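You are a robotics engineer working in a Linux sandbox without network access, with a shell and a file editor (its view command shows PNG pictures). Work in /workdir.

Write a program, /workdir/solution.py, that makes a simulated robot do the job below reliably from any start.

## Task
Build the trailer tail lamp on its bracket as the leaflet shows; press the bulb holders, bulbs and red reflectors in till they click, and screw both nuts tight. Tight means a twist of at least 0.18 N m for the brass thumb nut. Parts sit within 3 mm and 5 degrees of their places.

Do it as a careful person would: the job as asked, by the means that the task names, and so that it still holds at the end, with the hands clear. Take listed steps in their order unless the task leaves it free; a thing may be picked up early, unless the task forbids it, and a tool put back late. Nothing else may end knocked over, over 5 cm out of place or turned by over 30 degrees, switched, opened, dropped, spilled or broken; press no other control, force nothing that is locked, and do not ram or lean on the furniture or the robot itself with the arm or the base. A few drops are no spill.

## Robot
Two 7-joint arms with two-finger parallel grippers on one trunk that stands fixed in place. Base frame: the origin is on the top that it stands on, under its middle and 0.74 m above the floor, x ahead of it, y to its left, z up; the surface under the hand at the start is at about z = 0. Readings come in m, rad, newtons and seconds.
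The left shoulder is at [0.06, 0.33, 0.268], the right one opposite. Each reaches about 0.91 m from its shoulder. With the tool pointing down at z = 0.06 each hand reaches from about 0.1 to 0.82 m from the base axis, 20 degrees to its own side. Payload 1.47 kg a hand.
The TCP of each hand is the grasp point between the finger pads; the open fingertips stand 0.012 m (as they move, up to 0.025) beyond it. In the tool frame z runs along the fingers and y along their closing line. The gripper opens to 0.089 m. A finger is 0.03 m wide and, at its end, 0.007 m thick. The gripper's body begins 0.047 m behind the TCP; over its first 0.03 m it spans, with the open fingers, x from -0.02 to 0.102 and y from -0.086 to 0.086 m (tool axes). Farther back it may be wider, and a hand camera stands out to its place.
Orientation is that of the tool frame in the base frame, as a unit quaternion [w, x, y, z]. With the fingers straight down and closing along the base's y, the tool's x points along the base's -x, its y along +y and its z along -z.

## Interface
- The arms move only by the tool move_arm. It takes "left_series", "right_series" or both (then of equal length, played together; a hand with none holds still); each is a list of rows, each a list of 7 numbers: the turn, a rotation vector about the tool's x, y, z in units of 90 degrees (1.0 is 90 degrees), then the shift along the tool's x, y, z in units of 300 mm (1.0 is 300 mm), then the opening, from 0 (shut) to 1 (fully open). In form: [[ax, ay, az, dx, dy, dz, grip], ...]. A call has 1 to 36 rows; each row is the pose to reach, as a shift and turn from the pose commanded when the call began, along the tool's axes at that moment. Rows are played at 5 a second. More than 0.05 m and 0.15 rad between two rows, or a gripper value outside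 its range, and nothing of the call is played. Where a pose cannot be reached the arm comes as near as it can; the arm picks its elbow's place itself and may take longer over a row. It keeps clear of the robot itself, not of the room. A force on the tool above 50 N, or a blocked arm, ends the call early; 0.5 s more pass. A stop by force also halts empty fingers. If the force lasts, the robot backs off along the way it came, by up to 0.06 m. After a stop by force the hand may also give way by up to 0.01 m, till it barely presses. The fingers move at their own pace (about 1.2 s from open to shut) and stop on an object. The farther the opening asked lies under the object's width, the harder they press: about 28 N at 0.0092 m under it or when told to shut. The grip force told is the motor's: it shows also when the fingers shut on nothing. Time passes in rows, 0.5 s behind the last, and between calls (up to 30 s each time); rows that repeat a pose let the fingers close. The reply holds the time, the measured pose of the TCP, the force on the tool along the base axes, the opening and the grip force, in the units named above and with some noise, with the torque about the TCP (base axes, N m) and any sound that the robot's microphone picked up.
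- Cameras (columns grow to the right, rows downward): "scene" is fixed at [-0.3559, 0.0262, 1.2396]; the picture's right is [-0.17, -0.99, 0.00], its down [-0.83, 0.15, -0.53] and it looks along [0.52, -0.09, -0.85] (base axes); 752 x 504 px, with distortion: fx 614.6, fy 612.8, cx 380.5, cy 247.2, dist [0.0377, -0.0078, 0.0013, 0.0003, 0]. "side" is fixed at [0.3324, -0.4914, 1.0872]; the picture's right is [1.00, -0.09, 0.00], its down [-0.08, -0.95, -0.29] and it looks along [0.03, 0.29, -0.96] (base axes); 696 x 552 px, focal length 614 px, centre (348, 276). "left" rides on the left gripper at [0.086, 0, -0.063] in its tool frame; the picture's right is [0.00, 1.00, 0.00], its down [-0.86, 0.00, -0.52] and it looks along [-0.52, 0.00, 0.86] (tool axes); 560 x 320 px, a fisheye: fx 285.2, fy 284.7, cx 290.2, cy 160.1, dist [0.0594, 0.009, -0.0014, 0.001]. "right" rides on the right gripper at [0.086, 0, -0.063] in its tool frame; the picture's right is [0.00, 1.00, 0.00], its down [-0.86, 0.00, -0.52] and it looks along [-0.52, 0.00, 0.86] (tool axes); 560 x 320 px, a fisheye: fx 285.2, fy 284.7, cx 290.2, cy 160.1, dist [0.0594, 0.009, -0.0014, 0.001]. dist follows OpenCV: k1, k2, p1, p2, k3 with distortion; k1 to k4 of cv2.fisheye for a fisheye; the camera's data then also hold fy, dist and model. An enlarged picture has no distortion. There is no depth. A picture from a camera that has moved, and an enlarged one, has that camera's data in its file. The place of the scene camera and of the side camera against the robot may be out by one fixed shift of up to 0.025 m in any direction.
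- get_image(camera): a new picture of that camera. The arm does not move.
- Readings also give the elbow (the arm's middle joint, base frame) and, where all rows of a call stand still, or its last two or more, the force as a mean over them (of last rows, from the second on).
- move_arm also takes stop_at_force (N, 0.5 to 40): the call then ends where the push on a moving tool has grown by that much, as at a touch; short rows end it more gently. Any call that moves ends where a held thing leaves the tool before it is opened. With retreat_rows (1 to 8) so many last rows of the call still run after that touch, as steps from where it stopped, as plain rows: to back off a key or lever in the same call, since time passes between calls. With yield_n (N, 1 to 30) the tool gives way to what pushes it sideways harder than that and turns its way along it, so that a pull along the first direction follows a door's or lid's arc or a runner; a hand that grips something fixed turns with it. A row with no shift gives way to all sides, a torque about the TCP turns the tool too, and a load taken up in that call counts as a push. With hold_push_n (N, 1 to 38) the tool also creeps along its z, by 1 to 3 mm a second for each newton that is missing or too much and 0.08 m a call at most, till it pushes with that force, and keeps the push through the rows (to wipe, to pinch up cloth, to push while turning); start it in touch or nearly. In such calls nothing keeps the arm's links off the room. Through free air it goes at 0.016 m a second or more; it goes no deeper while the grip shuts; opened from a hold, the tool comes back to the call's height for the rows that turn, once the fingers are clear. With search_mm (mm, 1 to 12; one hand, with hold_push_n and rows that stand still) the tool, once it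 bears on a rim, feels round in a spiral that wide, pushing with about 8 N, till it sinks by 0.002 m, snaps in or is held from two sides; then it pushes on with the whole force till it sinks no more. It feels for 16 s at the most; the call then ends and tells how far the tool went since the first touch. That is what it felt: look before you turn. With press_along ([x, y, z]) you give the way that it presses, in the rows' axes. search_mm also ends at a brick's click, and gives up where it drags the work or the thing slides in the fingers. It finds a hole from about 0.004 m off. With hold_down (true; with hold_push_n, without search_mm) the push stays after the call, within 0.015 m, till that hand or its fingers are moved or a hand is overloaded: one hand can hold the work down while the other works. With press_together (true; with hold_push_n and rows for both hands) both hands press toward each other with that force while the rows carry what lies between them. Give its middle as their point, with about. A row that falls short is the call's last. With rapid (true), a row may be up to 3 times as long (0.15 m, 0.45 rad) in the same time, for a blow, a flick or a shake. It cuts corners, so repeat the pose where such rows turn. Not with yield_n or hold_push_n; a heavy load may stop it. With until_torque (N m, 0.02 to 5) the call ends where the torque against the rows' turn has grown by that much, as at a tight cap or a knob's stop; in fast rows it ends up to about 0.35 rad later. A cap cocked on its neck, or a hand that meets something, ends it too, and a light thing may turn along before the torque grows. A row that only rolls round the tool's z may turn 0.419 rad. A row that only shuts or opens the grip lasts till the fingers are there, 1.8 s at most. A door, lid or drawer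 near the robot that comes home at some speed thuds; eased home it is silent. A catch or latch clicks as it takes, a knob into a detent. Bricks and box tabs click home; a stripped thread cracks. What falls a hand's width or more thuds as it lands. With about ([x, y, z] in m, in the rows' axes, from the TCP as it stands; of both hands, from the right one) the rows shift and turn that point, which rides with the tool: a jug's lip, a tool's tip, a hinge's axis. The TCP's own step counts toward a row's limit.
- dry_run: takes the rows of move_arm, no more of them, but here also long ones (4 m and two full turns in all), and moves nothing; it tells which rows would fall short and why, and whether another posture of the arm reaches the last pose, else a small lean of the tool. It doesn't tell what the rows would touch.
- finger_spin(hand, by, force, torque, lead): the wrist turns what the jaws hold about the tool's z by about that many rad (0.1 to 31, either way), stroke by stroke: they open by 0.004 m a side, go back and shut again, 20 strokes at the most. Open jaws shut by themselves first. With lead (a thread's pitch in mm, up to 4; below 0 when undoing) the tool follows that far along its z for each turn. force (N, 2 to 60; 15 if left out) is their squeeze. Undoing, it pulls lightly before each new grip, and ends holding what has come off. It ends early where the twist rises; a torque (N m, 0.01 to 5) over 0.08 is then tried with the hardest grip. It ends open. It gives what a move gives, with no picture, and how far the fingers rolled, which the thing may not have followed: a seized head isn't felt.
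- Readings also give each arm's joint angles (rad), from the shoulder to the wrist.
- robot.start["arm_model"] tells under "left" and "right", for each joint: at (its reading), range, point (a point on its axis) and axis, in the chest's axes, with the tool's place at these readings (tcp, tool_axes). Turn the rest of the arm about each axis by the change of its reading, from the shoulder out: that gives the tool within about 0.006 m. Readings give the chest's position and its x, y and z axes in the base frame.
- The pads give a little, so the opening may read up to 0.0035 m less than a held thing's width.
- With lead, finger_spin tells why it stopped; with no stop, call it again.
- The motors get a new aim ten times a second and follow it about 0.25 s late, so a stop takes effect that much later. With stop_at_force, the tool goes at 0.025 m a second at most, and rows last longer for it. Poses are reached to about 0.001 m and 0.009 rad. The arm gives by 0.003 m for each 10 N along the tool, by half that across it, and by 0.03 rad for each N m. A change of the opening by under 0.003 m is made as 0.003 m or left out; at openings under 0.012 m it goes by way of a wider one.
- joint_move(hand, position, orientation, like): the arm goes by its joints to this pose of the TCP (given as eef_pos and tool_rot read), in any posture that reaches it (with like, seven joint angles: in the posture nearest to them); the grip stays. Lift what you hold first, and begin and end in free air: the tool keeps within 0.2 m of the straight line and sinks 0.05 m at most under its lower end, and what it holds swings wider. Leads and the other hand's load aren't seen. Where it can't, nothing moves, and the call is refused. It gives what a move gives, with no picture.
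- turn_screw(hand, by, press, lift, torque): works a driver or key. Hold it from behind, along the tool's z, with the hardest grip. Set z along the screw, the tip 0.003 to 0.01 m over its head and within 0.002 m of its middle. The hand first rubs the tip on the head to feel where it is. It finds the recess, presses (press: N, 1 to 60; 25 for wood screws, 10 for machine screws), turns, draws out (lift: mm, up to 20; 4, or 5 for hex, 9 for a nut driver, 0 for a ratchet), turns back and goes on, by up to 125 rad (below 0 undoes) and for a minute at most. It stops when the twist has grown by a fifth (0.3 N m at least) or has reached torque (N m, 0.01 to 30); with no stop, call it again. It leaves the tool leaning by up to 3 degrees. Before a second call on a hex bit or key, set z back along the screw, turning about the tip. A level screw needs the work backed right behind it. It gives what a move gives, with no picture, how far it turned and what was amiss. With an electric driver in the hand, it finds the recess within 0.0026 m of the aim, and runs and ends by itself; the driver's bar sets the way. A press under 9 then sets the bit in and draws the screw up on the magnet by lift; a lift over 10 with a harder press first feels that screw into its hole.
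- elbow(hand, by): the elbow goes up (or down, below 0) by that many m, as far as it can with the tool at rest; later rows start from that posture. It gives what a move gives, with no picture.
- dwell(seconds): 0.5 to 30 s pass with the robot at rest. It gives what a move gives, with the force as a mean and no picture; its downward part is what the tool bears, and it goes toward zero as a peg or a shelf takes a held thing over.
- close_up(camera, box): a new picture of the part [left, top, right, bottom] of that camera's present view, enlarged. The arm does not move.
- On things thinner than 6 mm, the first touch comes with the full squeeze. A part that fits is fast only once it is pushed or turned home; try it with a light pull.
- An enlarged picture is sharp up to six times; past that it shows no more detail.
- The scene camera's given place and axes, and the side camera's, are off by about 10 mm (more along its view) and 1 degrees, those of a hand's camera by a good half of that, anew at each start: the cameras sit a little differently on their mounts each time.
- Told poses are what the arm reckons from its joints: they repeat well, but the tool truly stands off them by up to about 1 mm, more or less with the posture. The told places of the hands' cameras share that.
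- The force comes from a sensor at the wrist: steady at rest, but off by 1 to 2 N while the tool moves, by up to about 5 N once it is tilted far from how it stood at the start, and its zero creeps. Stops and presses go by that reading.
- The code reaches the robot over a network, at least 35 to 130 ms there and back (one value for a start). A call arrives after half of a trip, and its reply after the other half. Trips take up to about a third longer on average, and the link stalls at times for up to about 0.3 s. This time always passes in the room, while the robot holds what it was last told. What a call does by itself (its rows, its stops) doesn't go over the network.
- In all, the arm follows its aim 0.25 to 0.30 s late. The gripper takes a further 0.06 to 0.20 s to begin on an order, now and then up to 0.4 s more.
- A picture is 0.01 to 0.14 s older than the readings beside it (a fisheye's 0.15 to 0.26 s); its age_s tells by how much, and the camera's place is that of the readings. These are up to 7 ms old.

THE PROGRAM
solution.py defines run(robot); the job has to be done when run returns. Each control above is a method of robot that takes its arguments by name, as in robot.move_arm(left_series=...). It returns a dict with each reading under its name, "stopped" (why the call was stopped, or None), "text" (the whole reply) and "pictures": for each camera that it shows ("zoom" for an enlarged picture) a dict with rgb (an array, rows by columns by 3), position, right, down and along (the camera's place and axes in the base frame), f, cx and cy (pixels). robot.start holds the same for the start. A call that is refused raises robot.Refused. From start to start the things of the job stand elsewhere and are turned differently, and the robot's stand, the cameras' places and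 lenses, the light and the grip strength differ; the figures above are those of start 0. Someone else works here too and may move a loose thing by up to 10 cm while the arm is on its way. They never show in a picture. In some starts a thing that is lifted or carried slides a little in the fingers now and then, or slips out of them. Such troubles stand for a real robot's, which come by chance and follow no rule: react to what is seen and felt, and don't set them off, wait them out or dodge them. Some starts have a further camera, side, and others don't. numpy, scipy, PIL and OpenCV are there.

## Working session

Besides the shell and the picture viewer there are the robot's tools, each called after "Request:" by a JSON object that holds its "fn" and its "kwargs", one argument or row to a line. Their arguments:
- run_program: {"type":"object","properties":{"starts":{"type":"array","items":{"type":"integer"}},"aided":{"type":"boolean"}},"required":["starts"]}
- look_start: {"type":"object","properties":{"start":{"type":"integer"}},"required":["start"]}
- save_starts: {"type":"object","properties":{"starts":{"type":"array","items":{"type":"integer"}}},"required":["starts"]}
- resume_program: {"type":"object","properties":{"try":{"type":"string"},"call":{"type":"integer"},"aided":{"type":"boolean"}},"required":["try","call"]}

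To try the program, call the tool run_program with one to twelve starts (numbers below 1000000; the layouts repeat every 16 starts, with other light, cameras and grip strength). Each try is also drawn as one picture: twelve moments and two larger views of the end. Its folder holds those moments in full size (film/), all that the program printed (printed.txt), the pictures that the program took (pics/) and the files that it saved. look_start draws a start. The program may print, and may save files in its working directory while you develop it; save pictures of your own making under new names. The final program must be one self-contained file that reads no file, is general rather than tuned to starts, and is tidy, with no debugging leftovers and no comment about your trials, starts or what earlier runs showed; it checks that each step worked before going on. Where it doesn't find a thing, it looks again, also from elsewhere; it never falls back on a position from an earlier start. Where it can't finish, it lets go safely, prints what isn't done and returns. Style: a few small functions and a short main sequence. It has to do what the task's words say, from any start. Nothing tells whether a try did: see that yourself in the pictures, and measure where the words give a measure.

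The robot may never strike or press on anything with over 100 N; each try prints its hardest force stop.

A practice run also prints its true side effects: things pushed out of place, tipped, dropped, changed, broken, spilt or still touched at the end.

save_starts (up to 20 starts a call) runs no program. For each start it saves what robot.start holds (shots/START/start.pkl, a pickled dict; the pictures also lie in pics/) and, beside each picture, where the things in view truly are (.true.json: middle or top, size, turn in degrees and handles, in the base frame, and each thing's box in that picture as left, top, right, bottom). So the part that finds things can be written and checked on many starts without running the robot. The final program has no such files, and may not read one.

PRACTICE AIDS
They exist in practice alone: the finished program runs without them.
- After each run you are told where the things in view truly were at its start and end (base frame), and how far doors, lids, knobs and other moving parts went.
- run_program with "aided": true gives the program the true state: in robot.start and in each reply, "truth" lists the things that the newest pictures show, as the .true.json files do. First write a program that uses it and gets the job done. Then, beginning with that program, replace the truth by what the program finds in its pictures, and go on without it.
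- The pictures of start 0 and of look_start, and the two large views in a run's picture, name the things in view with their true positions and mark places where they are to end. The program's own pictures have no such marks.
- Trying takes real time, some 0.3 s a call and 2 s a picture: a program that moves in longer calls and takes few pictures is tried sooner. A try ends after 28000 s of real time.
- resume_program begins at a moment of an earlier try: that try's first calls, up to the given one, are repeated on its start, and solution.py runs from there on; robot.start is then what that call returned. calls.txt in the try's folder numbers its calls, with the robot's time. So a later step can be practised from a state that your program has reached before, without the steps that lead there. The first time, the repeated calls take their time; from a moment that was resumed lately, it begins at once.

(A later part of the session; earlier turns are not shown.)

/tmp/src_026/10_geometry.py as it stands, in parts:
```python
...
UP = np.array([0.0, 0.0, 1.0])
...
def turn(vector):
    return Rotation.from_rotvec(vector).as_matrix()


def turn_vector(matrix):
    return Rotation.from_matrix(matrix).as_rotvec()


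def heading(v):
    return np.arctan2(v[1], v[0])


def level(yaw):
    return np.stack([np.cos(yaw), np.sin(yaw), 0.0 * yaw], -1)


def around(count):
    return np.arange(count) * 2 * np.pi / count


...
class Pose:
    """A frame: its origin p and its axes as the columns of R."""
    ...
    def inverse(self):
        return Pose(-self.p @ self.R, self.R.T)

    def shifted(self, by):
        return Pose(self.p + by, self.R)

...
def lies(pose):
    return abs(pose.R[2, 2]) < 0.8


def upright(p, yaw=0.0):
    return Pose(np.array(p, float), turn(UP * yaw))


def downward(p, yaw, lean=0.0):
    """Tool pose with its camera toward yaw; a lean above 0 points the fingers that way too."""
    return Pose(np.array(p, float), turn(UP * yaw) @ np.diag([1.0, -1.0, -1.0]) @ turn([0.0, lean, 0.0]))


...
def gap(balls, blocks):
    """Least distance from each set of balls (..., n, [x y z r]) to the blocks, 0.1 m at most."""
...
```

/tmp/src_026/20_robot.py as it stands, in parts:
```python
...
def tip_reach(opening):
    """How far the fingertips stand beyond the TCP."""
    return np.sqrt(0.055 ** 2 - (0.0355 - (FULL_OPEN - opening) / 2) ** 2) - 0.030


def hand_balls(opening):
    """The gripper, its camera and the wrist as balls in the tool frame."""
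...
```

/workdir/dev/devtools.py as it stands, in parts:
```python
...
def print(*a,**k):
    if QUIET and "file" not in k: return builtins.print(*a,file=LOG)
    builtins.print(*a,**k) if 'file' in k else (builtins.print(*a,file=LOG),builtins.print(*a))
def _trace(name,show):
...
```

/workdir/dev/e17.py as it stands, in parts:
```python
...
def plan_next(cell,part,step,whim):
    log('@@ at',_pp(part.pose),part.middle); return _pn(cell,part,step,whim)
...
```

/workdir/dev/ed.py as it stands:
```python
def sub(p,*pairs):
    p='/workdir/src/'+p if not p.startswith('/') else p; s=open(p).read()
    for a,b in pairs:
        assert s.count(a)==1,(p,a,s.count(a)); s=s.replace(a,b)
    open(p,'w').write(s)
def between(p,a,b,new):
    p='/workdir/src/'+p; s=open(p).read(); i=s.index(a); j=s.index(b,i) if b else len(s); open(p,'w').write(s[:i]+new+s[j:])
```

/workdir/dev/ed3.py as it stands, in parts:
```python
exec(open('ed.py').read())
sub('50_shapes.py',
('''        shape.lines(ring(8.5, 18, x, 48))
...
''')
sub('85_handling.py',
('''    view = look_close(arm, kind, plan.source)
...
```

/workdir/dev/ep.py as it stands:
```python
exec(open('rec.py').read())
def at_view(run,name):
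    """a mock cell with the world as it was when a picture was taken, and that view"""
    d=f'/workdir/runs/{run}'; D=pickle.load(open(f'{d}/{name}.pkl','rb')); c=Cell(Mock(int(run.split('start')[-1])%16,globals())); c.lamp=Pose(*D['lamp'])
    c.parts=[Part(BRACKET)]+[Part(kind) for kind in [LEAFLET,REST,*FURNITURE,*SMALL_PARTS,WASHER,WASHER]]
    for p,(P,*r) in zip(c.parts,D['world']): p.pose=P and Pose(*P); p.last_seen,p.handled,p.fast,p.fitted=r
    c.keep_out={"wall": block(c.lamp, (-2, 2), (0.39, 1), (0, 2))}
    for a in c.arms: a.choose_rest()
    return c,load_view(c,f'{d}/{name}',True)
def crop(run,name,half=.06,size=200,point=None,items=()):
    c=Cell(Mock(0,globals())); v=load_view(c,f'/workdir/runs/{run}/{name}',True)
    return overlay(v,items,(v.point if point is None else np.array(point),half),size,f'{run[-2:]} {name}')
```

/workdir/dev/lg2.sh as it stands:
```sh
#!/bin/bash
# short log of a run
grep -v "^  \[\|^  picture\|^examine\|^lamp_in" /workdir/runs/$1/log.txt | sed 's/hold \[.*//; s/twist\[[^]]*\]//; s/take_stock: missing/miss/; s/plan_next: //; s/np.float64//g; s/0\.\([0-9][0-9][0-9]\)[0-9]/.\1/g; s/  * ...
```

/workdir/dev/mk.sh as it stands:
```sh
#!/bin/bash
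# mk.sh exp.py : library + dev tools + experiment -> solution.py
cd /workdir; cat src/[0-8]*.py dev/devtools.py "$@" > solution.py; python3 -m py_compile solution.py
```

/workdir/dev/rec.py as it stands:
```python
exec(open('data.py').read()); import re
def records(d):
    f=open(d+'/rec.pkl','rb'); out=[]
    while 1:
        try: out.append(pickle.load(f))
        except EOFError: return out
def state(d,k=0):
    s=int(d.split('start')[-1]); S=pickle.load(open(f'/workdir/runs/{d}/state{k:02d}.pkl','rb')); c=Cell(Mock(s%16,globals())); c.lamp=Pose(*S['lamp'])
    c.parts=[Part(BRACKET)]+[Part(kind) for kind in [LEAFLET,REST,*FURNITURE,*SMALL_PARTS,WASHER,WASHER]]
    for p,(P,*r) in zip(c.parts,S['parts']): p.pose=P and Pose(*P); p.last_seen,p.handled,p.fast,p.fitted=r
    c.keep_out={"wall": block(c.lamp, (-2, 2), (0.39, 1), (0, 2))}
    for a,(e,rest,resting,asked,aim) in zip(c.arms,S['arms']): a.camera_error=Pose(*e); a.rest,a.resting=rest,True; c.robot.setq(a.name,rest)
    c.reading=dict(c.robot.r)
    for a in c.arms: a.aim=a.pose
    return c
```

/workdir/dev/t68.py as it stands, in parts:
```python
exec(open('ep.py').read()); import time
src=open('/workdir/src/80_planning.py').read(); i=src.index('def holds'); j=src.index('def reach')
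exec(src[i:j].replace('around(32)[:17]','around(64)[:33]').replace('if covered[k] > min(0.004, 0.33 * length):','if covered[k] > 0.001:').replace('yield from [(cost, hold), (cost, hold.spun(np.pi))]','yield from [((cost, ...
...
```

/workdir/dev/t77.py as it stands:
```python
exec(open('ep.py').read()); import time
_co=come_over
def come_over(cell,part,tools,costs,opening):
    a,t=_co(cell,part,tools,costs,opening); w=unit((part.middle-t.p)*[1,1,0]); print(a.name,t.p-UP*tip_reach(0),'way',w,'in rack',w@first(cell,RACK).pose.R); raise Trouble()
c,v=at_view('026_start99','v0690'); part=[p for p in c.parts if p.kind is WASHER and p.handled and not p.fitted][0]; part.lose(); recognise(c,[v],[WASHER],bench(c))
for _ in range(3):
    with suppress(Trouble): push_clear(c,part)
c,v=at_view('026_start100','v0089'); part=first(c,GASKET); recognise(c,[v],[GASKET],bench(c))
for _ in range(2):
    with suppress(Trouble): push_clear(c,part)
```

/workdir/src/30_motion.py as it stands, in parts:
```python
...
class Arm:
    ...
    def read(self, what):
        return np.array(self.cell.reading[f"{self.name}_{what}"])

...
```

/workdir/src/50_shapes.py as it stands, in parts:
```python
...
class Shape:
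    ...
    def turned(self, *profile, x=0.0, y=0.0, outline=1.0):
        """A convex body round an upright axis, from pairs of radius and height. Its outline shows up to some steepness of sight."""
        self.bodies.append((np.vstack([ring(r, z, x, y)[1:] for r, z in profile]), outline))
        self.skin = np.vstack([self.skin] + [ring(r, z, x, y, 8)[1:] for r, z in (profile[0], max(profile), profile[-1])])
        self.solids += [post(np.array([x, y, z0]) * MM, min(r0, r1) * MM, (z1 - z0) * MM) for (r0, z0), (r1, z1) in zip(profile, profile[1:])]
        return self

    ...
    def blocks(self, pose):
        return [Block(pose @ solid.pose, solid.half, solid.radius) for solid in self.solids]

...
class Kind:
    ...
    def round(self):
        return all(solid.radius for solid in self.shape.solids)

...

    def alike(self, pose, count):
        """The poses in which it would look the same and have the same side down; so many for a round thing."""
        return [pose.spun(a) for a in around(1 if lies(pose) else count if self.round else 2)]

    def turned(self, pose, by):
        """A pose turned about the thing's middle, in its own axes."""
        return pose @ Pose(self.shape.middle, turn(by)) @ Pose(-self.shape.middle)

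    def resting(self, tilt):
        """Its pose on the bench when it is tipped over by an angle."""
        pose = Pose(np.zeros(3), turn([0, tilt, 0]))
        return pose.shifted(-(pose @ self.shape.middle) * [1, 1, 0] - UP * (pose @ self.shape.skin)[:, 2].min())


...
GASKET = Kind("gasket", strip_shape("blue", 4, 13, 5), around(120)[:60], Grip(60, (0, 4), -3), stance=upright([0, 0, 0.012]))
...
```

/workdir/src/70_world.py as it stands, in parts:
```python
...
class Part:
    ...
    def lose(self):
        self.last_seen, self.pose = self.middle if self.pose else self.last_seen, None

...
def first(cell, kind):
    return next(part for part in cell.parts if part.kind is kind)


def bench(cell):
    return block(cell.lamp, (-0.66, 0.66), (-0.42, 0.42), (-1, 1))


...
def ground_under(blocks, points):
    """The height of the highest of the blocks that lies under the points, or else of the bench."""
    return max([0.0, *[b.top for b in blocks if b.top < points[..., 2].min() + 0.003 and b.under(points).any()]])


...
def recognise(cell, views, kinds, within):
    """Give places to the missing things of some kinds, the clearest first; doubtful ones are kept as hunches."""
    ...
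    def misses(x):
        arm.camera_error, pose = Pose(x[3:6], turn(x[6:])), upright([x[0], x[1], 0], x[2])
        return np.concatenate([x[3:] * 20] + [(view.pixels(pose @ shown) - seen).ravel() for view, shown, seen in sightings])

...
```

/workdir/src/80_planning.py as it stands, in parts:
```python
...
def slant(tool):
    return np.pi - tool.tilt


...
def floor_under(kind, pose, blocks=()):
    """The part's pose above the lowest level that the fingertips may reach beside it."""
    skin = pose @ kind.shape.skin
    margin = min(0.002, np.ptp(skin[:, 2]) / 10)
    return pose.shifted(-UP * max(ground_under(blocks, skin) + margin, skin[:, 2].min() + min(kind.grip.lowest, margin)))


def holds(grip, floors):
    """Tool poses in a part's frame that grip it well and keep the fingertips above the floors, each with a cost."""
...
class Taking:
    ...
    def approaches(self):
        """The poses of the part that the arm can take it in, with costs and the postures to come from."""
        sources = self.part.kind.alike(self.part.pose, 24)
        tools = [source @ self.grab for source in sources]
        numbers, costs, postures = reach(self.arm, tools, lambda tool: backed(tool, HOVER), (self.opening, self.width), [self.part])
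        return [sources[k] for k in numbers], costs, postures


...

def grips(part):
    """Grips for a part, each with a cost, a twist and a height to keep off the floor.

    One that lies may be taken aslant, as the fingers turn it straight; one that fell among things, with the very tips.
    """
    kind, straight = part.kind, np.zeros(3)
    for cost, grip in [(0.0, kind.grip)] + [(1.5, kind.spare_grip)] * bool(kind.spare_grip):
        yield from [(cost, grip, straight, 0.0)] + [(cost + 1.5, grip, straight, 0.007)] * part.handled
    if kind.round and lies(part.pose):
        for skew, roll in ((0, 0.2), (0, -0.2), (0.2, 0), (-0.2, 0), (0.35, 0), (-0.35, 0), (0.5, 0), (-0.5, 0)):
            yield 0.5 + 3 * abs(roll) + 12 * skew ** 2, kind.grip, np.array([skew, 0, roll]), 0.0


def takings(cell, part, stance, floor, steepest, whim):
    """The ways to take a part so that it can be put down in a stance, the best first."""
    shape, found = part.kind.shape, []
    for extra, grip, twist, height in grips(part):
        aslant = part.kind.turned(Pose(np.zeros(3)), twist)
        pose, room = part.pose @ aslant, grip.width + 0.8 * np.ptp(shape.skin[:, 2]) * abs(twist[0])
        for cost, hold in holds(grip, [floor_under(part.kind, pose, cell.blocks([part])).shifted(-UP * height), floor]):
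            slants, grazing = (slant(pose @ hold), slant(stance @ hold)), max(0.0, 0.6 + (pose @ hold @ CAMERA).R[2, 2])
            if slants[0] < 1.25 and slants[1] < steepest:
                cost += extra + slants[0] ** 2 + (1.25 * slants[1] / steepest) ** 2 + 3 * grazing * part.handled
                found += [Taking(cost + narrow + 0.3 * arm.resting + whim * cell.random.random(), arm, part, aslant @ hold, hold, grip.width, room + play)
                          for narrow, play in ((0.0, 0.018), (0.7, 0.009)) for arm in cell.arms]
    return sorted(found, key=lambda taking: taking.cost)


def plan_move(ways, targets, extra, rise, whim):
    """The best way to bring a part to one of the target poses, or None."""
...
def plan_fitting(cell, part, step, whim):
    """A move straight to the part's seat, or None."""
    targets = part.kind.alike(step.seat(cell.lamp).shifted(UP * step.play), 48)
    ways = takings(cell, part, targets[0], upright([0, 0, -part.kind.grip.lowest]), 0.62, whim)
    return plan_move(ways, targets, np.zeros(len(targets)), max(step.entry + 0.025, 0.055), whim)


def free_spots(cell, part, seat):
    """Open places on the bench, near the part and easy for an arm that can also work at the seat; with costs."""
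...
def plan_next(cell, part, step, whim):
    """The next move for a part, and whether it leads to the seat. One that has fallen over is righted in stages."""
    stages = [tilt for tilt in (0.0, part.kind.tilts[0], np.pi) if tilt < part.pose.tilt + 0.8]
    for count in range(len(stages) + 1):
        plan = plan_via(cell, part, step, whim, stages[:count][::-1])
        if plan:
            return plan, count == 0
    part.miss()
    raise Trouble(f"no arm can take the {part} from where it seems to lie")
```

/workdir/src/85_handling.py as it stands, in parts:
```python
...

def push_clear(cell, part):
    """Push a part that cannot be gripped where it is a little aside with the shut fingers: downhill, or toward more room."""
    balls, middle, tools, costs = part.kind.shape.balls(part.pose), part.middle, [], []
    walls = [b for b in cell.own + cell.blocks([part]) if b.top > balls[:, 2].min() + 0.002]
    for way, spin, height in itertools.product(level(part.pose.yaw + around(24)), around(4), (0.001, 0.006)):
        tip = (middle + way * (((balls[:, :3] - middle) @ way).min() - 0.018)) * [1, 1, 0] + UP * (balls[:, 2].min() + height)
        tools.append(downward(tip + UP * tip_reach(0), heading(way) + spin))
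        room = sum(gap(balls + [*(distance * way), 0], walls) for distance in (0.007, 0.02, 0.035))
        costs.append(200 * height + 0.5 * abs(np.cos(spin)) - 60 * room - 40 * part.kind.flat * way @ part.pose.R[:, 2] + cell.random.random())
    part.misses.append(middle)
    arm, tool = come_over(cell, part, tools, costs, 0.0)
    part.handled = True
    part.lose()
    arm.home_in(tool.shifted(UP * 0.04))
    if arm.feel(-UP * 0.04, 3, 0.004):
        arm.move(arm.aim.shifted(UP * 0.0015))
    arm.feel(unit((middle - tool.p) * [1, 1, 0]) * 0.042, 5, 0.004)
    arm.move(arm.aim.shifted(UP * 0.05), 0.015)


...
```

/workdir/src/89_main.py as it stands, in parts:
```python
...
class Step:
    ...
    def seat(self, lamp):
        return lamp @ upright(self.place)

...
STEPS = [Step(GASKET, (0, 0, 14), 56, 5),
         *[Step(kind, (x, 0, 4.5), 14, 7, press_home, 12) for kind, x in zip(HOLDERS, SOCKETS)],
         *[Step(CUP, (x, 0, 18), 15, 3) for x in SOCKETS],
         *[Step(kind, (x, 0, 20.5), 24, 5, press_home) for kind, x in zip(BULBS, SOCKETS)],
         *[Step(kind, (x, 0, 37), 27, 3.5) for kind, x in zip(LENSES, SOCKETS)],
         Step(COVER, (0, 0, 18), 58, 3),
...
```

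View /tmp/a.png

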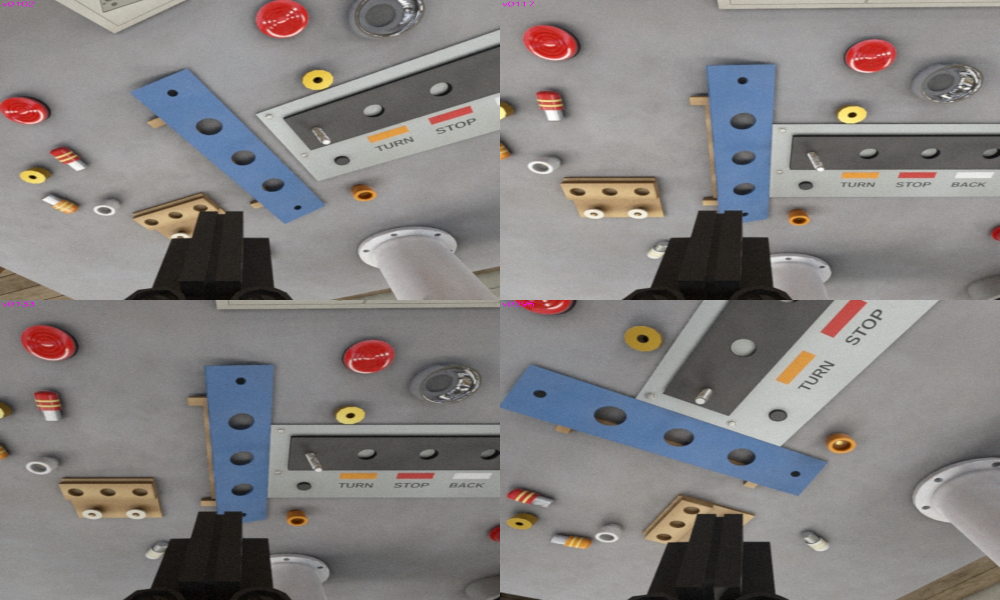

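```bash
cd /workdir/dev && export OMP_NUM_THREADS=1 OPENBLAS_NUM_THREADS=1 && cat > /tmp/e.py <<'EOF'
exec(open('/workdir/dev/ed.py').read())
between('85_handling.py','def push_clear','    part.misses.append','''def push_clear(cell, part):
    """Push a part that cannot be gripped where it is toward more room, with the shut fingers."""
    balls, middle, tools, costs = part.kind.shape.balls(part.pose), part.middle, [], []
    height = floor_under(part.kind, part.pose, cell.blocks([part])).p[2] - part.pose.p[2]
    height = 0.3 * np.ptp(balls[:, 2]) - height
    walls = [b for b in cell.own + cell.blocks([part]) if b.top > height]
    for way, spin in itertools.product(level(part.pose.yaw + around(24)), around(4)):
        behind = middle + way * (((balls[:, :3] - middle) @ way).min() - 0.018)
        tools.append(downward([*behind[:2], height + tip_reach(0)], heading(way) + spin))
        room = sum(gap(balls + [*(distance * way), 0], walls) for distance in (0.007, 0.02, 0.035))
        costs.append(0.5 * abs(np.cos(spin)) - 60 * room + cell.random.random())
''')
sub('85_handling.py',('''    height = floor_under(part.kind, part.pose, cell.blocks([part])).p[2] - part.pose.p[2]
    height = 0.3 * np.ptp(balls[:, 2]) - height
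''','''    height = max(ground_under(cell.blocks([part]), balls[:, :3]), balls[:, 2].min()) + 0.3 * np.ptp(balls[:, 2])
'''))
between('80_planning.py','def grips','            slants, grazing','''def grips(part):
    """Grips for a part, each with a cost, the pose that it counts as having (in its own frame) and a height to keep off the floor.

    One that lies may be taken aslant, as the fingers turn it straight; one that fell among things, with the very tips.
    A strip that leans counts as lying level with its low edge.
    """
    kind, pose, straight = part.kind, part.pose, Pose(np.zeros(3))
    if kind.leans(pose):
        straight = pose.inverse() @ upright([*part.middle[:2], (pose @ kind.shape.skin)[:, 2].min()], pose.yaw)
    for cost, grip in [(0.0, kind.grip)] + [(1.5, kind.spare_grip)] * bool(kind.spare_grip):
        yield from [(cost, grip, straight, 0.0)] + [(cost + 1.5, grip, straight, 0.007)] * part.handled
    if kind.round and lies(pose):
        for skew, roll in ((0, 0.2), (0, -0.2), (0.2, 0), (-0.2, 0), (0.35, 0), (-0.35, 0), (0.5, 0), (-0.5, 0)):
            yield 0.5 + 3 * abs(roll) + 12 * skew ** 2, kind.grip, kind.turned(straight, [skew, 0, roll]), 0.0


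def takings(cell, part, stance, floor, steepest, whim):
    """The ways to take a part so that it can be put down in a stance, the best first."""
    shape, found = part.kind.shape, []
    for extra, grip, aslant, height in grips(part):
        pose, room = part.pose @ aslant, grip.width + 0.8 * np.ptp(shape.skin[:, 2]) * abs(turn_vector(aslant.R)[0]) * part.kind.round
        for cost, hold in holds(grip, [floor_under(part.kind, pose, cell.blocks([part])).shifted(-UP * height), floor]):
''')
sub('80_planning.py',('    for count in range(len(stages) + 1):','    for count in range(int(part.kind.leans(part.pose)), len(stages) + 1):'))
sub('50_shapes.py',('''    def alike(self''','''    def leans(self, pose):
        return self.flat and not self.round and pose.tilt > 0.12

    def alike(self'''),('around(1 if lies(pose) else','around(1 if lies(pose) or self.leans(pose) else'))
EOF
python3 /tmp/e.py; ./mk.sh dev/e17.py; cat >> t77.py <<'EOF'
for run,n in (('026_start100','v0089'),('026_start100','v0104'),('026_start100','v0119')):
    c,v=at_view(run,n); part=first(c,GASKET); part.lose(); recognise(c,[v],[GASKET],bench(c))
    try: p,f=plan_next(c,part,STEPS[0],0); t=p.source@p.grab; print(f,p.arm.name,p.cost,t.p-UP*tip_reach(p.width),slant(t),p.target.p)
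    except Trouble as e: print(e)
EOF
timeout 500 python3 -u t77.py
```

```text
left [0.5139 0.4261 0.0063] way [ 0.7071  0.7071 -0.    ] in rack [-1.     -0.0016  0.    ]
left [0.5139 0.4261 0.0063] way [ 0.7071  0.7071 -0.    ] in rack [-1.     -0.0016  0.    ]
left [0.5139 0.4261 0.0063] way [ 0.7071  0.7071 -0.    ] in rack [-1.     -0.0016  0.    ]
left [0.4944 0.4862 0.0083] way [-0.8565 -0.5161 -0.    ] in rack [ 0.5164 -0.8563 -0.    ]
left [0.458  0.5059 0.0083] way [-0.6937 -0.7202 -0.    ] in rack [ 0.7205 -0.6935 -0.    ]
no arm can take the gasket from where it seems to lie
no arm can take the gasket from where it seems to lie
no arm can take the gasket from where it seems to lie
```

```bash
cd /workdir/dev && export OMP_NUM_THREADS=1 OPENBLAS_NUM_THREADS=1 && cat > t78.py <<'EOF'
exec(open('ep.py').read()); import time
c,v=at_view('026_start100','v0089'); part=first(c,GASKET); part.lose(); recognise(c,[v],[GASKET],bench(c))
st=GASKET.resting(0); ways=takings(c,part,st,floor_under(GASKET,st),1.25,0); print(len(ways),[(round(s[0][0],2),round(s[0][1],2)) for s in free_spots(c,part,STEPS[0].seat(c.lamp))][:8])
for w in ways[:12]:
    hand=np.r_[hand_balls(w.opening),hand_balls(w.width)]; hand[hand[:,3]>.01,3]+=.003; T=part.pose@w.grab; B=np.c_[T@hand[:,:3],hand[:,3]]
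    print(w.arm.name,T.p,w.opening,len(w.approaches[0]),(B[:,2]-B[:,3]).min().round(4),[(str(p),round(float(gap(B,p.kind.shape.blocks(p.pose))),4)) for p in c.parts if p.pose and p is not part and gap(B,p.kind.shape.blocks(p.pose))<.002])
EOF
timeout 500 python3 -u t78.py | sed 's/np.float64//g'
```

```text
32 [((0.2), (0.78)), ((0.28), (0.78)), ((0.12), (0.76)), ((0.3), (-0.38)), ((0.08), (0.7)), ((0.04), (0.76))]
left [0.3627 0.4069 0.0217] 0.078 0 0.0005 [("gasket's rest", -0.0021)]
right [0.3627 0.4069 0.0217] 0.078 0 0.0005 [("gasket's rest", -0.0021)]
left [0.3627 0.4069 0.0217] 0.078 0 0.0005 [("gasket's rest", -0.0021)]
right [0.3627 0.4069 0.0217] 0.078 0 0.0005 [("gasket's rest", -0.0021)]
left [0.3689 0.407  0.0238] 0.078 0 0.0008 [("gasket's rest", -0.0019)]
right [0.3689 0.407  0.0238] 0.078 0 0.0008 [("gasket's rest", -0.0019)]
left [0.3689 0.407  0.0238] 0.078 0 0.0008 [("gasket's rest", -0.0019)]
right [0.3689 0.407  0.0238] 0.078 0 0.0008 [("gasket's rest", -0.0019)]
left [0.3627 0.4069 0.0217] 0.06899999999999999 0 0.0005 [("gasket's rest", -0.0021)]
right [0.3627 0.4069 0.0217] 0.06899999999999999 0 0.0005 [("gasket's rest", -0.0021)]
left [0.3627 0.4069 0.0217] 0.06899999999999999 0 0.0005 [("gasket's rest", -0.0021)]
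right [0.3627 0.4069 0.0217] 0.06899999999999999 0 0.0005 [("gasket's rest", -0.0021)]
```

```bash
cd /workdir/dev && export OMP_NUM_THREADS=1 OPENBLAS_NUM_THREADS=1 && cat > /tmp/e.py <<'EOF'
exec(open('/workdir/dev/ed.py').read())
sub('80_planning.py',('''        straight = pose.inverse() @ upright([*part.middle[:2], (pose @ kind.shape.skin)[:, 2].min()], pose.yaw)
''','''        lean = 0.65 * turn_vector(pose.R.T @ turn(UP * pose.yaw))
        straight = kind.turned(straight, lean).shifted(-pose.R[2] * abs(lean[0]) * kind.grip.width / 2)
'''),('A strip that leans counts as lying level with its low edge.','A strip that leans counts as swung most of the way down about its low edge.'))
EOF
python3 /tmp/e.py; ./mk.sh dev/e17.py; timeout 500 python3 -u t77.py | tail -3
```

```text
no arm can take the gasket from where it seems to lie
no arm can take the gasket from where it seems to lie
no arm can take the gasket from where it seems to lie
```

```bash
cd /workdir/dev && export OMP_NUM_THREADS=1 OPENBLAS_NUM_THREADS=1 && cat >> t78.py <<'EOF'
for e,g,a,h in grips(part):
    P=part.pose@a; print(P.p,P.tilt,(P@GASKET.shape.skin)[:,2].min(),(part.pose@GASKET.shape.skin)[:,2].min(),len(list(holds(g,[floor_under(GASKET,P,c.blocks([part])).shifted(-UP*h)]))))
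EOF
timeout 500 python3 -u t78.py | sed 's/np.float64//g' | cut -c1-200
```

```text
0 [((0.2), (0.78)), ((0.28), (0.78)), ((0.12), (0.76)), ((0.3), (-0.38)), ((0.08), (0.7)), ((0.04), (0.76))]
[0.3627 0.4071 0.0042] 0.1250602895903526 -4.2734669834521184e-05 -0.000674506144285509 40
[0.3627 0.4071 0.0042] 0.1250602895903526 -4.2734669834521184e-05 -0.000674506144285509 34
```

```bash
cd /workdir/dev && export OMP_NUM_THREADS=1 OPENBLAS_NUM_THREADS=1 && sed -n '/^def takings/,/^def plan_move/p' ../src/80_planning.py; cat >> t78.py <<'EOF'
e,g,a,h=next(grips(part)); P=part.pose@a; F=floor_under(GASKET,P,c.blocks([part])); print(F.p-P.p,[(round(slant(h),2)) for _,h in holds(g,[F])][::2]); print([(round(slant(h),2)) for _,h in holds(g,[F,floor_under(GASKET,st)])][::2])
EOF
timeout 500 python3 -u t78.py | sed 's/np.float64//g' | cut -c1-200 | tail -2
```

```text
def takings(cell, part, stance, floor, steepest, whim):
    """The ways to take a part so that it can be put down in a stance, the best first."""
    shape, found = part.kind.shape, []
    for extra, grip, aslant, height in grips(part):
        pose, room = part.pose @ aslant, grip.width + 0.8 * np.ptp(shape.skin[:, 2]) * abs(turn_vector(aslant.R)[0]) * part.kind.round
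        for cost, hold in holds(grip, [floor_under(part.kind, pose, cell.blocks([part])).shifted(-UP * height), floor]):
            slants, grazing = (slant(pose @ hold), slant(stance @ hold)), max(0.0, 0.6 + (pose @ hold @ CAMERA).R[2, 2])
            if slants[0] < 1.25 and slants[1] < steepest:
                cost += extra + slants[0] ** 2 + (1.25 * slants[1] / steepest) ** 2 + 3 * grazing * part.handled
                found += [Taking(cost + narrow + 0.3 * arm.resting + whim * cell.random.random(), arm, part, aslant @ hold, hold, grip.width, room + play)
                          for narrow, play in ((0.0, 0.018), (0.7, 0.009)) for arm in cell.arms]
    return sorted(found, key=lambda taking: taking.cost)


def plan_move(ways, targets, extra, rise, whim):
[ 0.      0.     -0.0012] [(1.77), (1.96), (1.96), (2.16), (2.16), (2.36), (2.36), (2.36), (2.55), (2.55), (2.55), (2.75), (2.75), (2.75), (2.95), (2.95), (2.95), (3.14), (3.14), (3.14)]
[(1.77), (1.96), (1.96), (2.16), (2.16), (2.36), (2.36), (2.36), (2.55), (2.55), (2.55), (2.75), (2.75), (2.75), (2.95), (2.95), (2.95), (3.14), (3.14), (3.14)]
```

```bash
cd /workdir/dev && export OMP_NUM_THREADS=1 OPENBLAS_NUM_THREADS=1 && cat > /tmp/e.py <<'EOF'
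exec(open('/workdir/dev/ed.py').read())
sub('80_planning.py',('margin = min(0.002, np.ptp(skin[:, 2]) / 10)','margin = min(0.002, np.ptp(skin[:, 2]) / 10, np.ptp(kind.shape.skin[:, 2]) / 10)'))
EOF
python3 /tmp/e.py; ./mk.sh dev/e17.py; timeout 500 python3 -u t77.py | tail -3
```

```text
no arm can take the gasket from where it seems to lie
no arm can take the gasket from where it seems to lie
no arm can take the gasket from where it seems to lie
```

```bash
cd /workdir/dev && export OMP_NUM_THREADS=1 OPENBLAS_NUM_THREADS=1 && timeout 500 python3 -u t78.py | sed 's/np.float64//g' | cut -c1-170 | head -9; cat >> t78.py <<'EOF'
sp=list(free_spots(c,part,STEPS[0].seat(c.lamp)))
for s,cost in sp:
    T=[upright(s,y)@st for y in around(12)]; p=plan_move(ways,T,np.zeros(12),.06,0); print(s,round(cost,1),p and p.arm.name)
    if p:
        here,part.pose=part.pose,p.target; o=plan_fitting(c,part,STEPS[0],0); part.pose=here; print('  onward',o and o.cost)
EOF
timeout 500 python3 -u t78.py | tail -12 | cut -c1-150
```

```text
24 [((0.2), (0.78)), ((0.28), (0.78)), ((0.12), (0.76)), ((0.3), (-0.38)), ((0.08), (0.7)), ((0.04), (0.76))]
left [0.3628 0.4044 0.0264] 0.078 0 0.0012 [('bracket', -0.0056)]
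right [0.3628 0.4044 0.0264] 0.078 0 0.0012 [('bracket', -0.0056)]
left [0.3628 0.4044 0.0264] 0.078 0 0.0012 [('bracket', -0.0056)]
right [0.3628 0.4044 0.0264] 0.078 0 0.0012 [('bracket', -0.0056)]
left [0.3628 0.4044 0.0264] 0.06899999999999999 0 0.0012 [('bracket', -0.0056)]
right [0.3628 0.4044 0.0264] 0.06899999999999999 0 0.0012 [('bracket', -0.0056)]
left [0.3628 0.4044 0.0264] 0.06899999999999999 0 0.0012 [('bracket', -0.0056)]
right [0.3628 0.4044 0.0264] 0.06899999999999999 0 0.0012 [('bracket', -0.0056)]
left [0.3538 0.4042 0.0264] 0.078 0 0.0012 [('bracket', 0.0003)]
right [0.3538 0.4042 0.0264] 0.078 0 0.0012 [('bracket', 0.0003)]
[0.3627 0.4071 0.0042] 0.1250602895903526 -4.2734669834521184e-05 -0.000674506144285509 46
[0.3627 0.4071 0.0042] 0.1250602895903526 -4.2734669834521184e-05 -0.000674506144285509 34
[ 0.      0.     -0.0004] [np.float64(0.0), np.float64(0.0), np.float64(0.0), np.float64(1.77), np.float64(1.96), np.float64(1.96), np.float64(2.16), 
[np.float64(0.0), np.float64(0.0), np.float64(0.0), np.float64(1.77), np.float64(1.96), np.float64(1.96), np.float64(2.16), np.float64(2.16), np.float
[0.2006 0.781  0.    ] 1.3 None
[0.2806 0.781  0.    ] 2.0 None
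[0.1206 0.761  0.    ] 2.1 None
[ 0.3   -0.379  0.   ] 2.6 None
[0.0805 0.7011 0.    ] 2.6 None
[0.0406 0.7611 0.    ] 3.0 None
```

Request:
{"fn": "resume_program", "kwargs": {
  "try": "026_start100",
  "call": 88
}}

```text
start 100: the program ran to its end; ended at 320 s after 95 calls; force stops 0; side effects: none; picture: runs/032_start100/film.png
truly, at the start (base frame, m): blue lamp gasket middle [0.361, 0.428, 0.014], turned 2.0 degrees; black lamp cover middle [0.473, -0.127, 0.017], turned -92.0 degrees; chrome reflector cup middle [0.102, -0.241, 0.013], turned 105.0 degrees; orange lamp lens middle [0.224, -0.049, 0.019], turned -153.0 degrees; chrome reflector cup middle [0.192, -0.16, 0.013], turned -156.0 degrees; red lamp lens middle [0.189, 0.052, 0.019], turned -163.0 degrees; chrome reflector cup middle [0.479, 0.213, 0.013], turned -67.0 degrees; white lamp lens middle [0.36, -0.186, 0.019], turned 15.0 degrees; nylon washer middle [0.25, 0.56, 0.02], turned -90.0 degrees; nylon washer middle [0.25, 0.51, 0.02], turned -90.0 degrees; orange bulb holder middle [0.238, 0.325, 0.014], turned 149.0 degrees; orange lamp bulb middle [0.382, 0.638, 0.01], turned 99.0 degrees; red bulb holder middle [0.502, 0.675, 0.014], turned 163.0 degrees; red lamp bulb middle [0.448, 0.562, 0.009], turned -4.0 degrees; white bulb holder middle [0.352, 0.59, 0.014], turned -16.0 degrees; white lamp bulb middle [0.142, 0.501, 0.009], turned 152.0 degrees
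truly, at the end (base frame, m): blue lamp gasket middle [0.37, 0.201, 0.016], turned 90.0 degrees; black lamp cover middle [0.473, -0.127, 0.017], turned -92.0 degrees; chrome reflector cup middle [0.102, -0.241, 0.013], turned 105.0 degrees; orange lamp lens middle [0.224, -0.049, 0.019], turned -153.0 degrees; chrome reflector cup middle [0.192, -0.16, 0.013], turned -156.0 degrees; red lamp lens middle [0.189, 0.052, 0.019], turned -163.0 degrees; chrome reflector cup middle [0.479, 0.213, 0.013], turned -67.0 degrees; white lamp lens middle [0.36, -0.186, 0.019], turned 15.0 degrees; nylon washer middle [0.25, 0.56, 0.02], turned -90.0 degrees; nylon washer middle [0.25, 0.51, 0.02], turned -90.0 degrees; orange bulb holder middle [0.238, 0.325, 0.014], turned 149.0 degrees; orange lamp bulb middle [0.382, 0.638, 0.01], turned 99.0 degrees; red bulb holder middle [0.502, 0.675, 0.014], turned 163.0 degrees; red lamp bulb middle [0.448, 0.562, 0.009], turned -4.0 degrees; white bulb holder middle [0.352, 0.59, 0.014], turned -16.0 degrees; white lamp bulb middle [0.142, 0.501, 0.009], turned 152.0 degrees
no arm can take the gasket from where it seems to lie; trying again
the fingers did not close on the gasket; trying again
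no arm can take the gasket from where it seems to lie; trying again
no arm can take the gasket from where it seems to lie; trying again
the gasket slipped out of the fingers; trying again
the gasket slipped out of the fingers; trying again
gasket fitted in 154 s
```

```bash
cd /workdir/dev; ./lg2.sh 032_start100 | grep -v "^miss" | head -40
```

```text
case 026_start100 v0089 0 .0009999999999996696
#### STEP 0 gasket at call 89 clock 166
@@ at [.362 .407 .011] yaw0.018 tilt0.364 [.362 .406 .013]
plan_next raised Trouble: no arm can take the gasket from where it seems to lie
no arm can take the gasket from where it seems to lie; trying again
@@ at [.362 .407 .011] yaw0.018 tilt0.356 [.362 .407 .013]
== gasket RELAY left cost3.5 slants 0.36 0.00 open0.078 from [.362 .407 .011] to [.200 0.781 0. ] 
the fingers did not close on the gasket; trying again
push_clear: pushed
@@ at [.363 .402 .010] yaw-3.117 tilt0.289 [.363 0.402 .012]
plan_next raised Trouble: no arm can take the gasket from where it seems to lie
no arm can take the gasket from where it seems to lie; trying again
@@ at [.363 .402 .009] yaw0.026 tilt0.301 [.363 .402 .011]
plan_next raised Trouble: no arm can take the gasket from where it seems to lie
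no arm can take the gasket from where it seems to lie; trying again
push_clear: pushed
@@ at [.360 .403 .009] yaw0.032 tilt0.296 [.360 .402 .011]
== gasket RELAY left cost4.0 slants 0.30 0.00 open0.078 from [.360 .403 .009] to [.280 0.781 0. ] 
check_load: v0157 shift [0. 0. 0.] turn [0. 0. 0.] edges 0.08
the gasket slipped out of the fingers; trying again
@@ at [.297 .787 .000] yaw2.250 tilt0.000 [.297 .787 .002]
== gasket FIT left cost1.2 slants 0.00 0.00 open0.069 from [.297 .787 .000] to [.370 .200 0.019 ] 
check_load: v0175 shift [ 0.2 0.4 -0. ] turn [ 0. -0.002 0.002] edges 0.67
the gasket slipped out of the fingers; trying again
gasket fitted in 154 s
```

```bash
cd /workdir/dev && grep -B5 "slipped" ../runs/032_start100/log.txt | cut -c1-210; grep -B4 "did not close" ../runs/032_start100/log.txt | cut -c1-170
```

```text
  [154] 275s move_ l  p[0.3523,0.4009,0.086] F[-0.4,-0.5,-1.1] w0.0593 
  [155] 279s joint l  p[0.2759,0.7889,0.0813] F[-0.1,-0.3,-0.8] w0.0593 
  picture v0157
check_load: v0157 shift [0. 0. 0.] turn [0. 0. 0.] edges 0.08
  [158] 281s move_ l  p[0.2763,0.7887,0.0762] F[0.0,0.1,0.0] w0.0 stopped in row 1 (left hand): the held thing left the tool
the gasket slipped out of the fingers; trying again
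--
lamp_in: shift [ 0.109   0.2634 -0.0971] yaw 0.0014 tilt 0.0006
  [176] 311s move_ l  p[0.3695,0.2011,0.0987] F[-0.2,-0.2,-0.9] w0.0601 
  [177] 312s move_ l  p[0.3706,0.2005,0.0985] F[0.0,-0.2,-0.7] w0.0601 
  [178] 313s move_ l  p[0.3694,0.2006,0.0982] F[-0.2,-0.3,-0.8] w0.0601 
  [179] 315s move_ l {'stop_at_force': 3.5} p[0.3697,0.2005,0.0799] F[-0.1,0.0,-0.5] w0.0491 stopped in row 9 (left hand): the held thing left the tool
the gasket slipped out of the fingers; trying again
  [104] 187s move_ l  p[0.3544,0.3967,0.0765] F[-0.3,-0.1,-0.3] w0.0776 
  [105] 190s move_ l {'stop_at_force': 5} p[0.3537,0.4037,0.0271] F[-0.4,-0.3,-0.3] w0.0776 
  [106] 192s move_ l  p[0.3549,0.4059,0.0338] F[-9.0,6.2,20.9] w0.0464 
  [107] 195s move_ l  p[0.3553,0.4066,0.0377] F[-0.4,-0.3,0.0] w0.0784 
the fingers did not close on the gasket; trying again
```

```bash
cd /workdir/dev && cp -r ../src /tmp/src_033 && cat > e18.py <<'EOF'
_trace('push_clear',lambda r,*a:'pushed')
EOF
./mk.sh dev/e18.py
```

```text
(no output)
```

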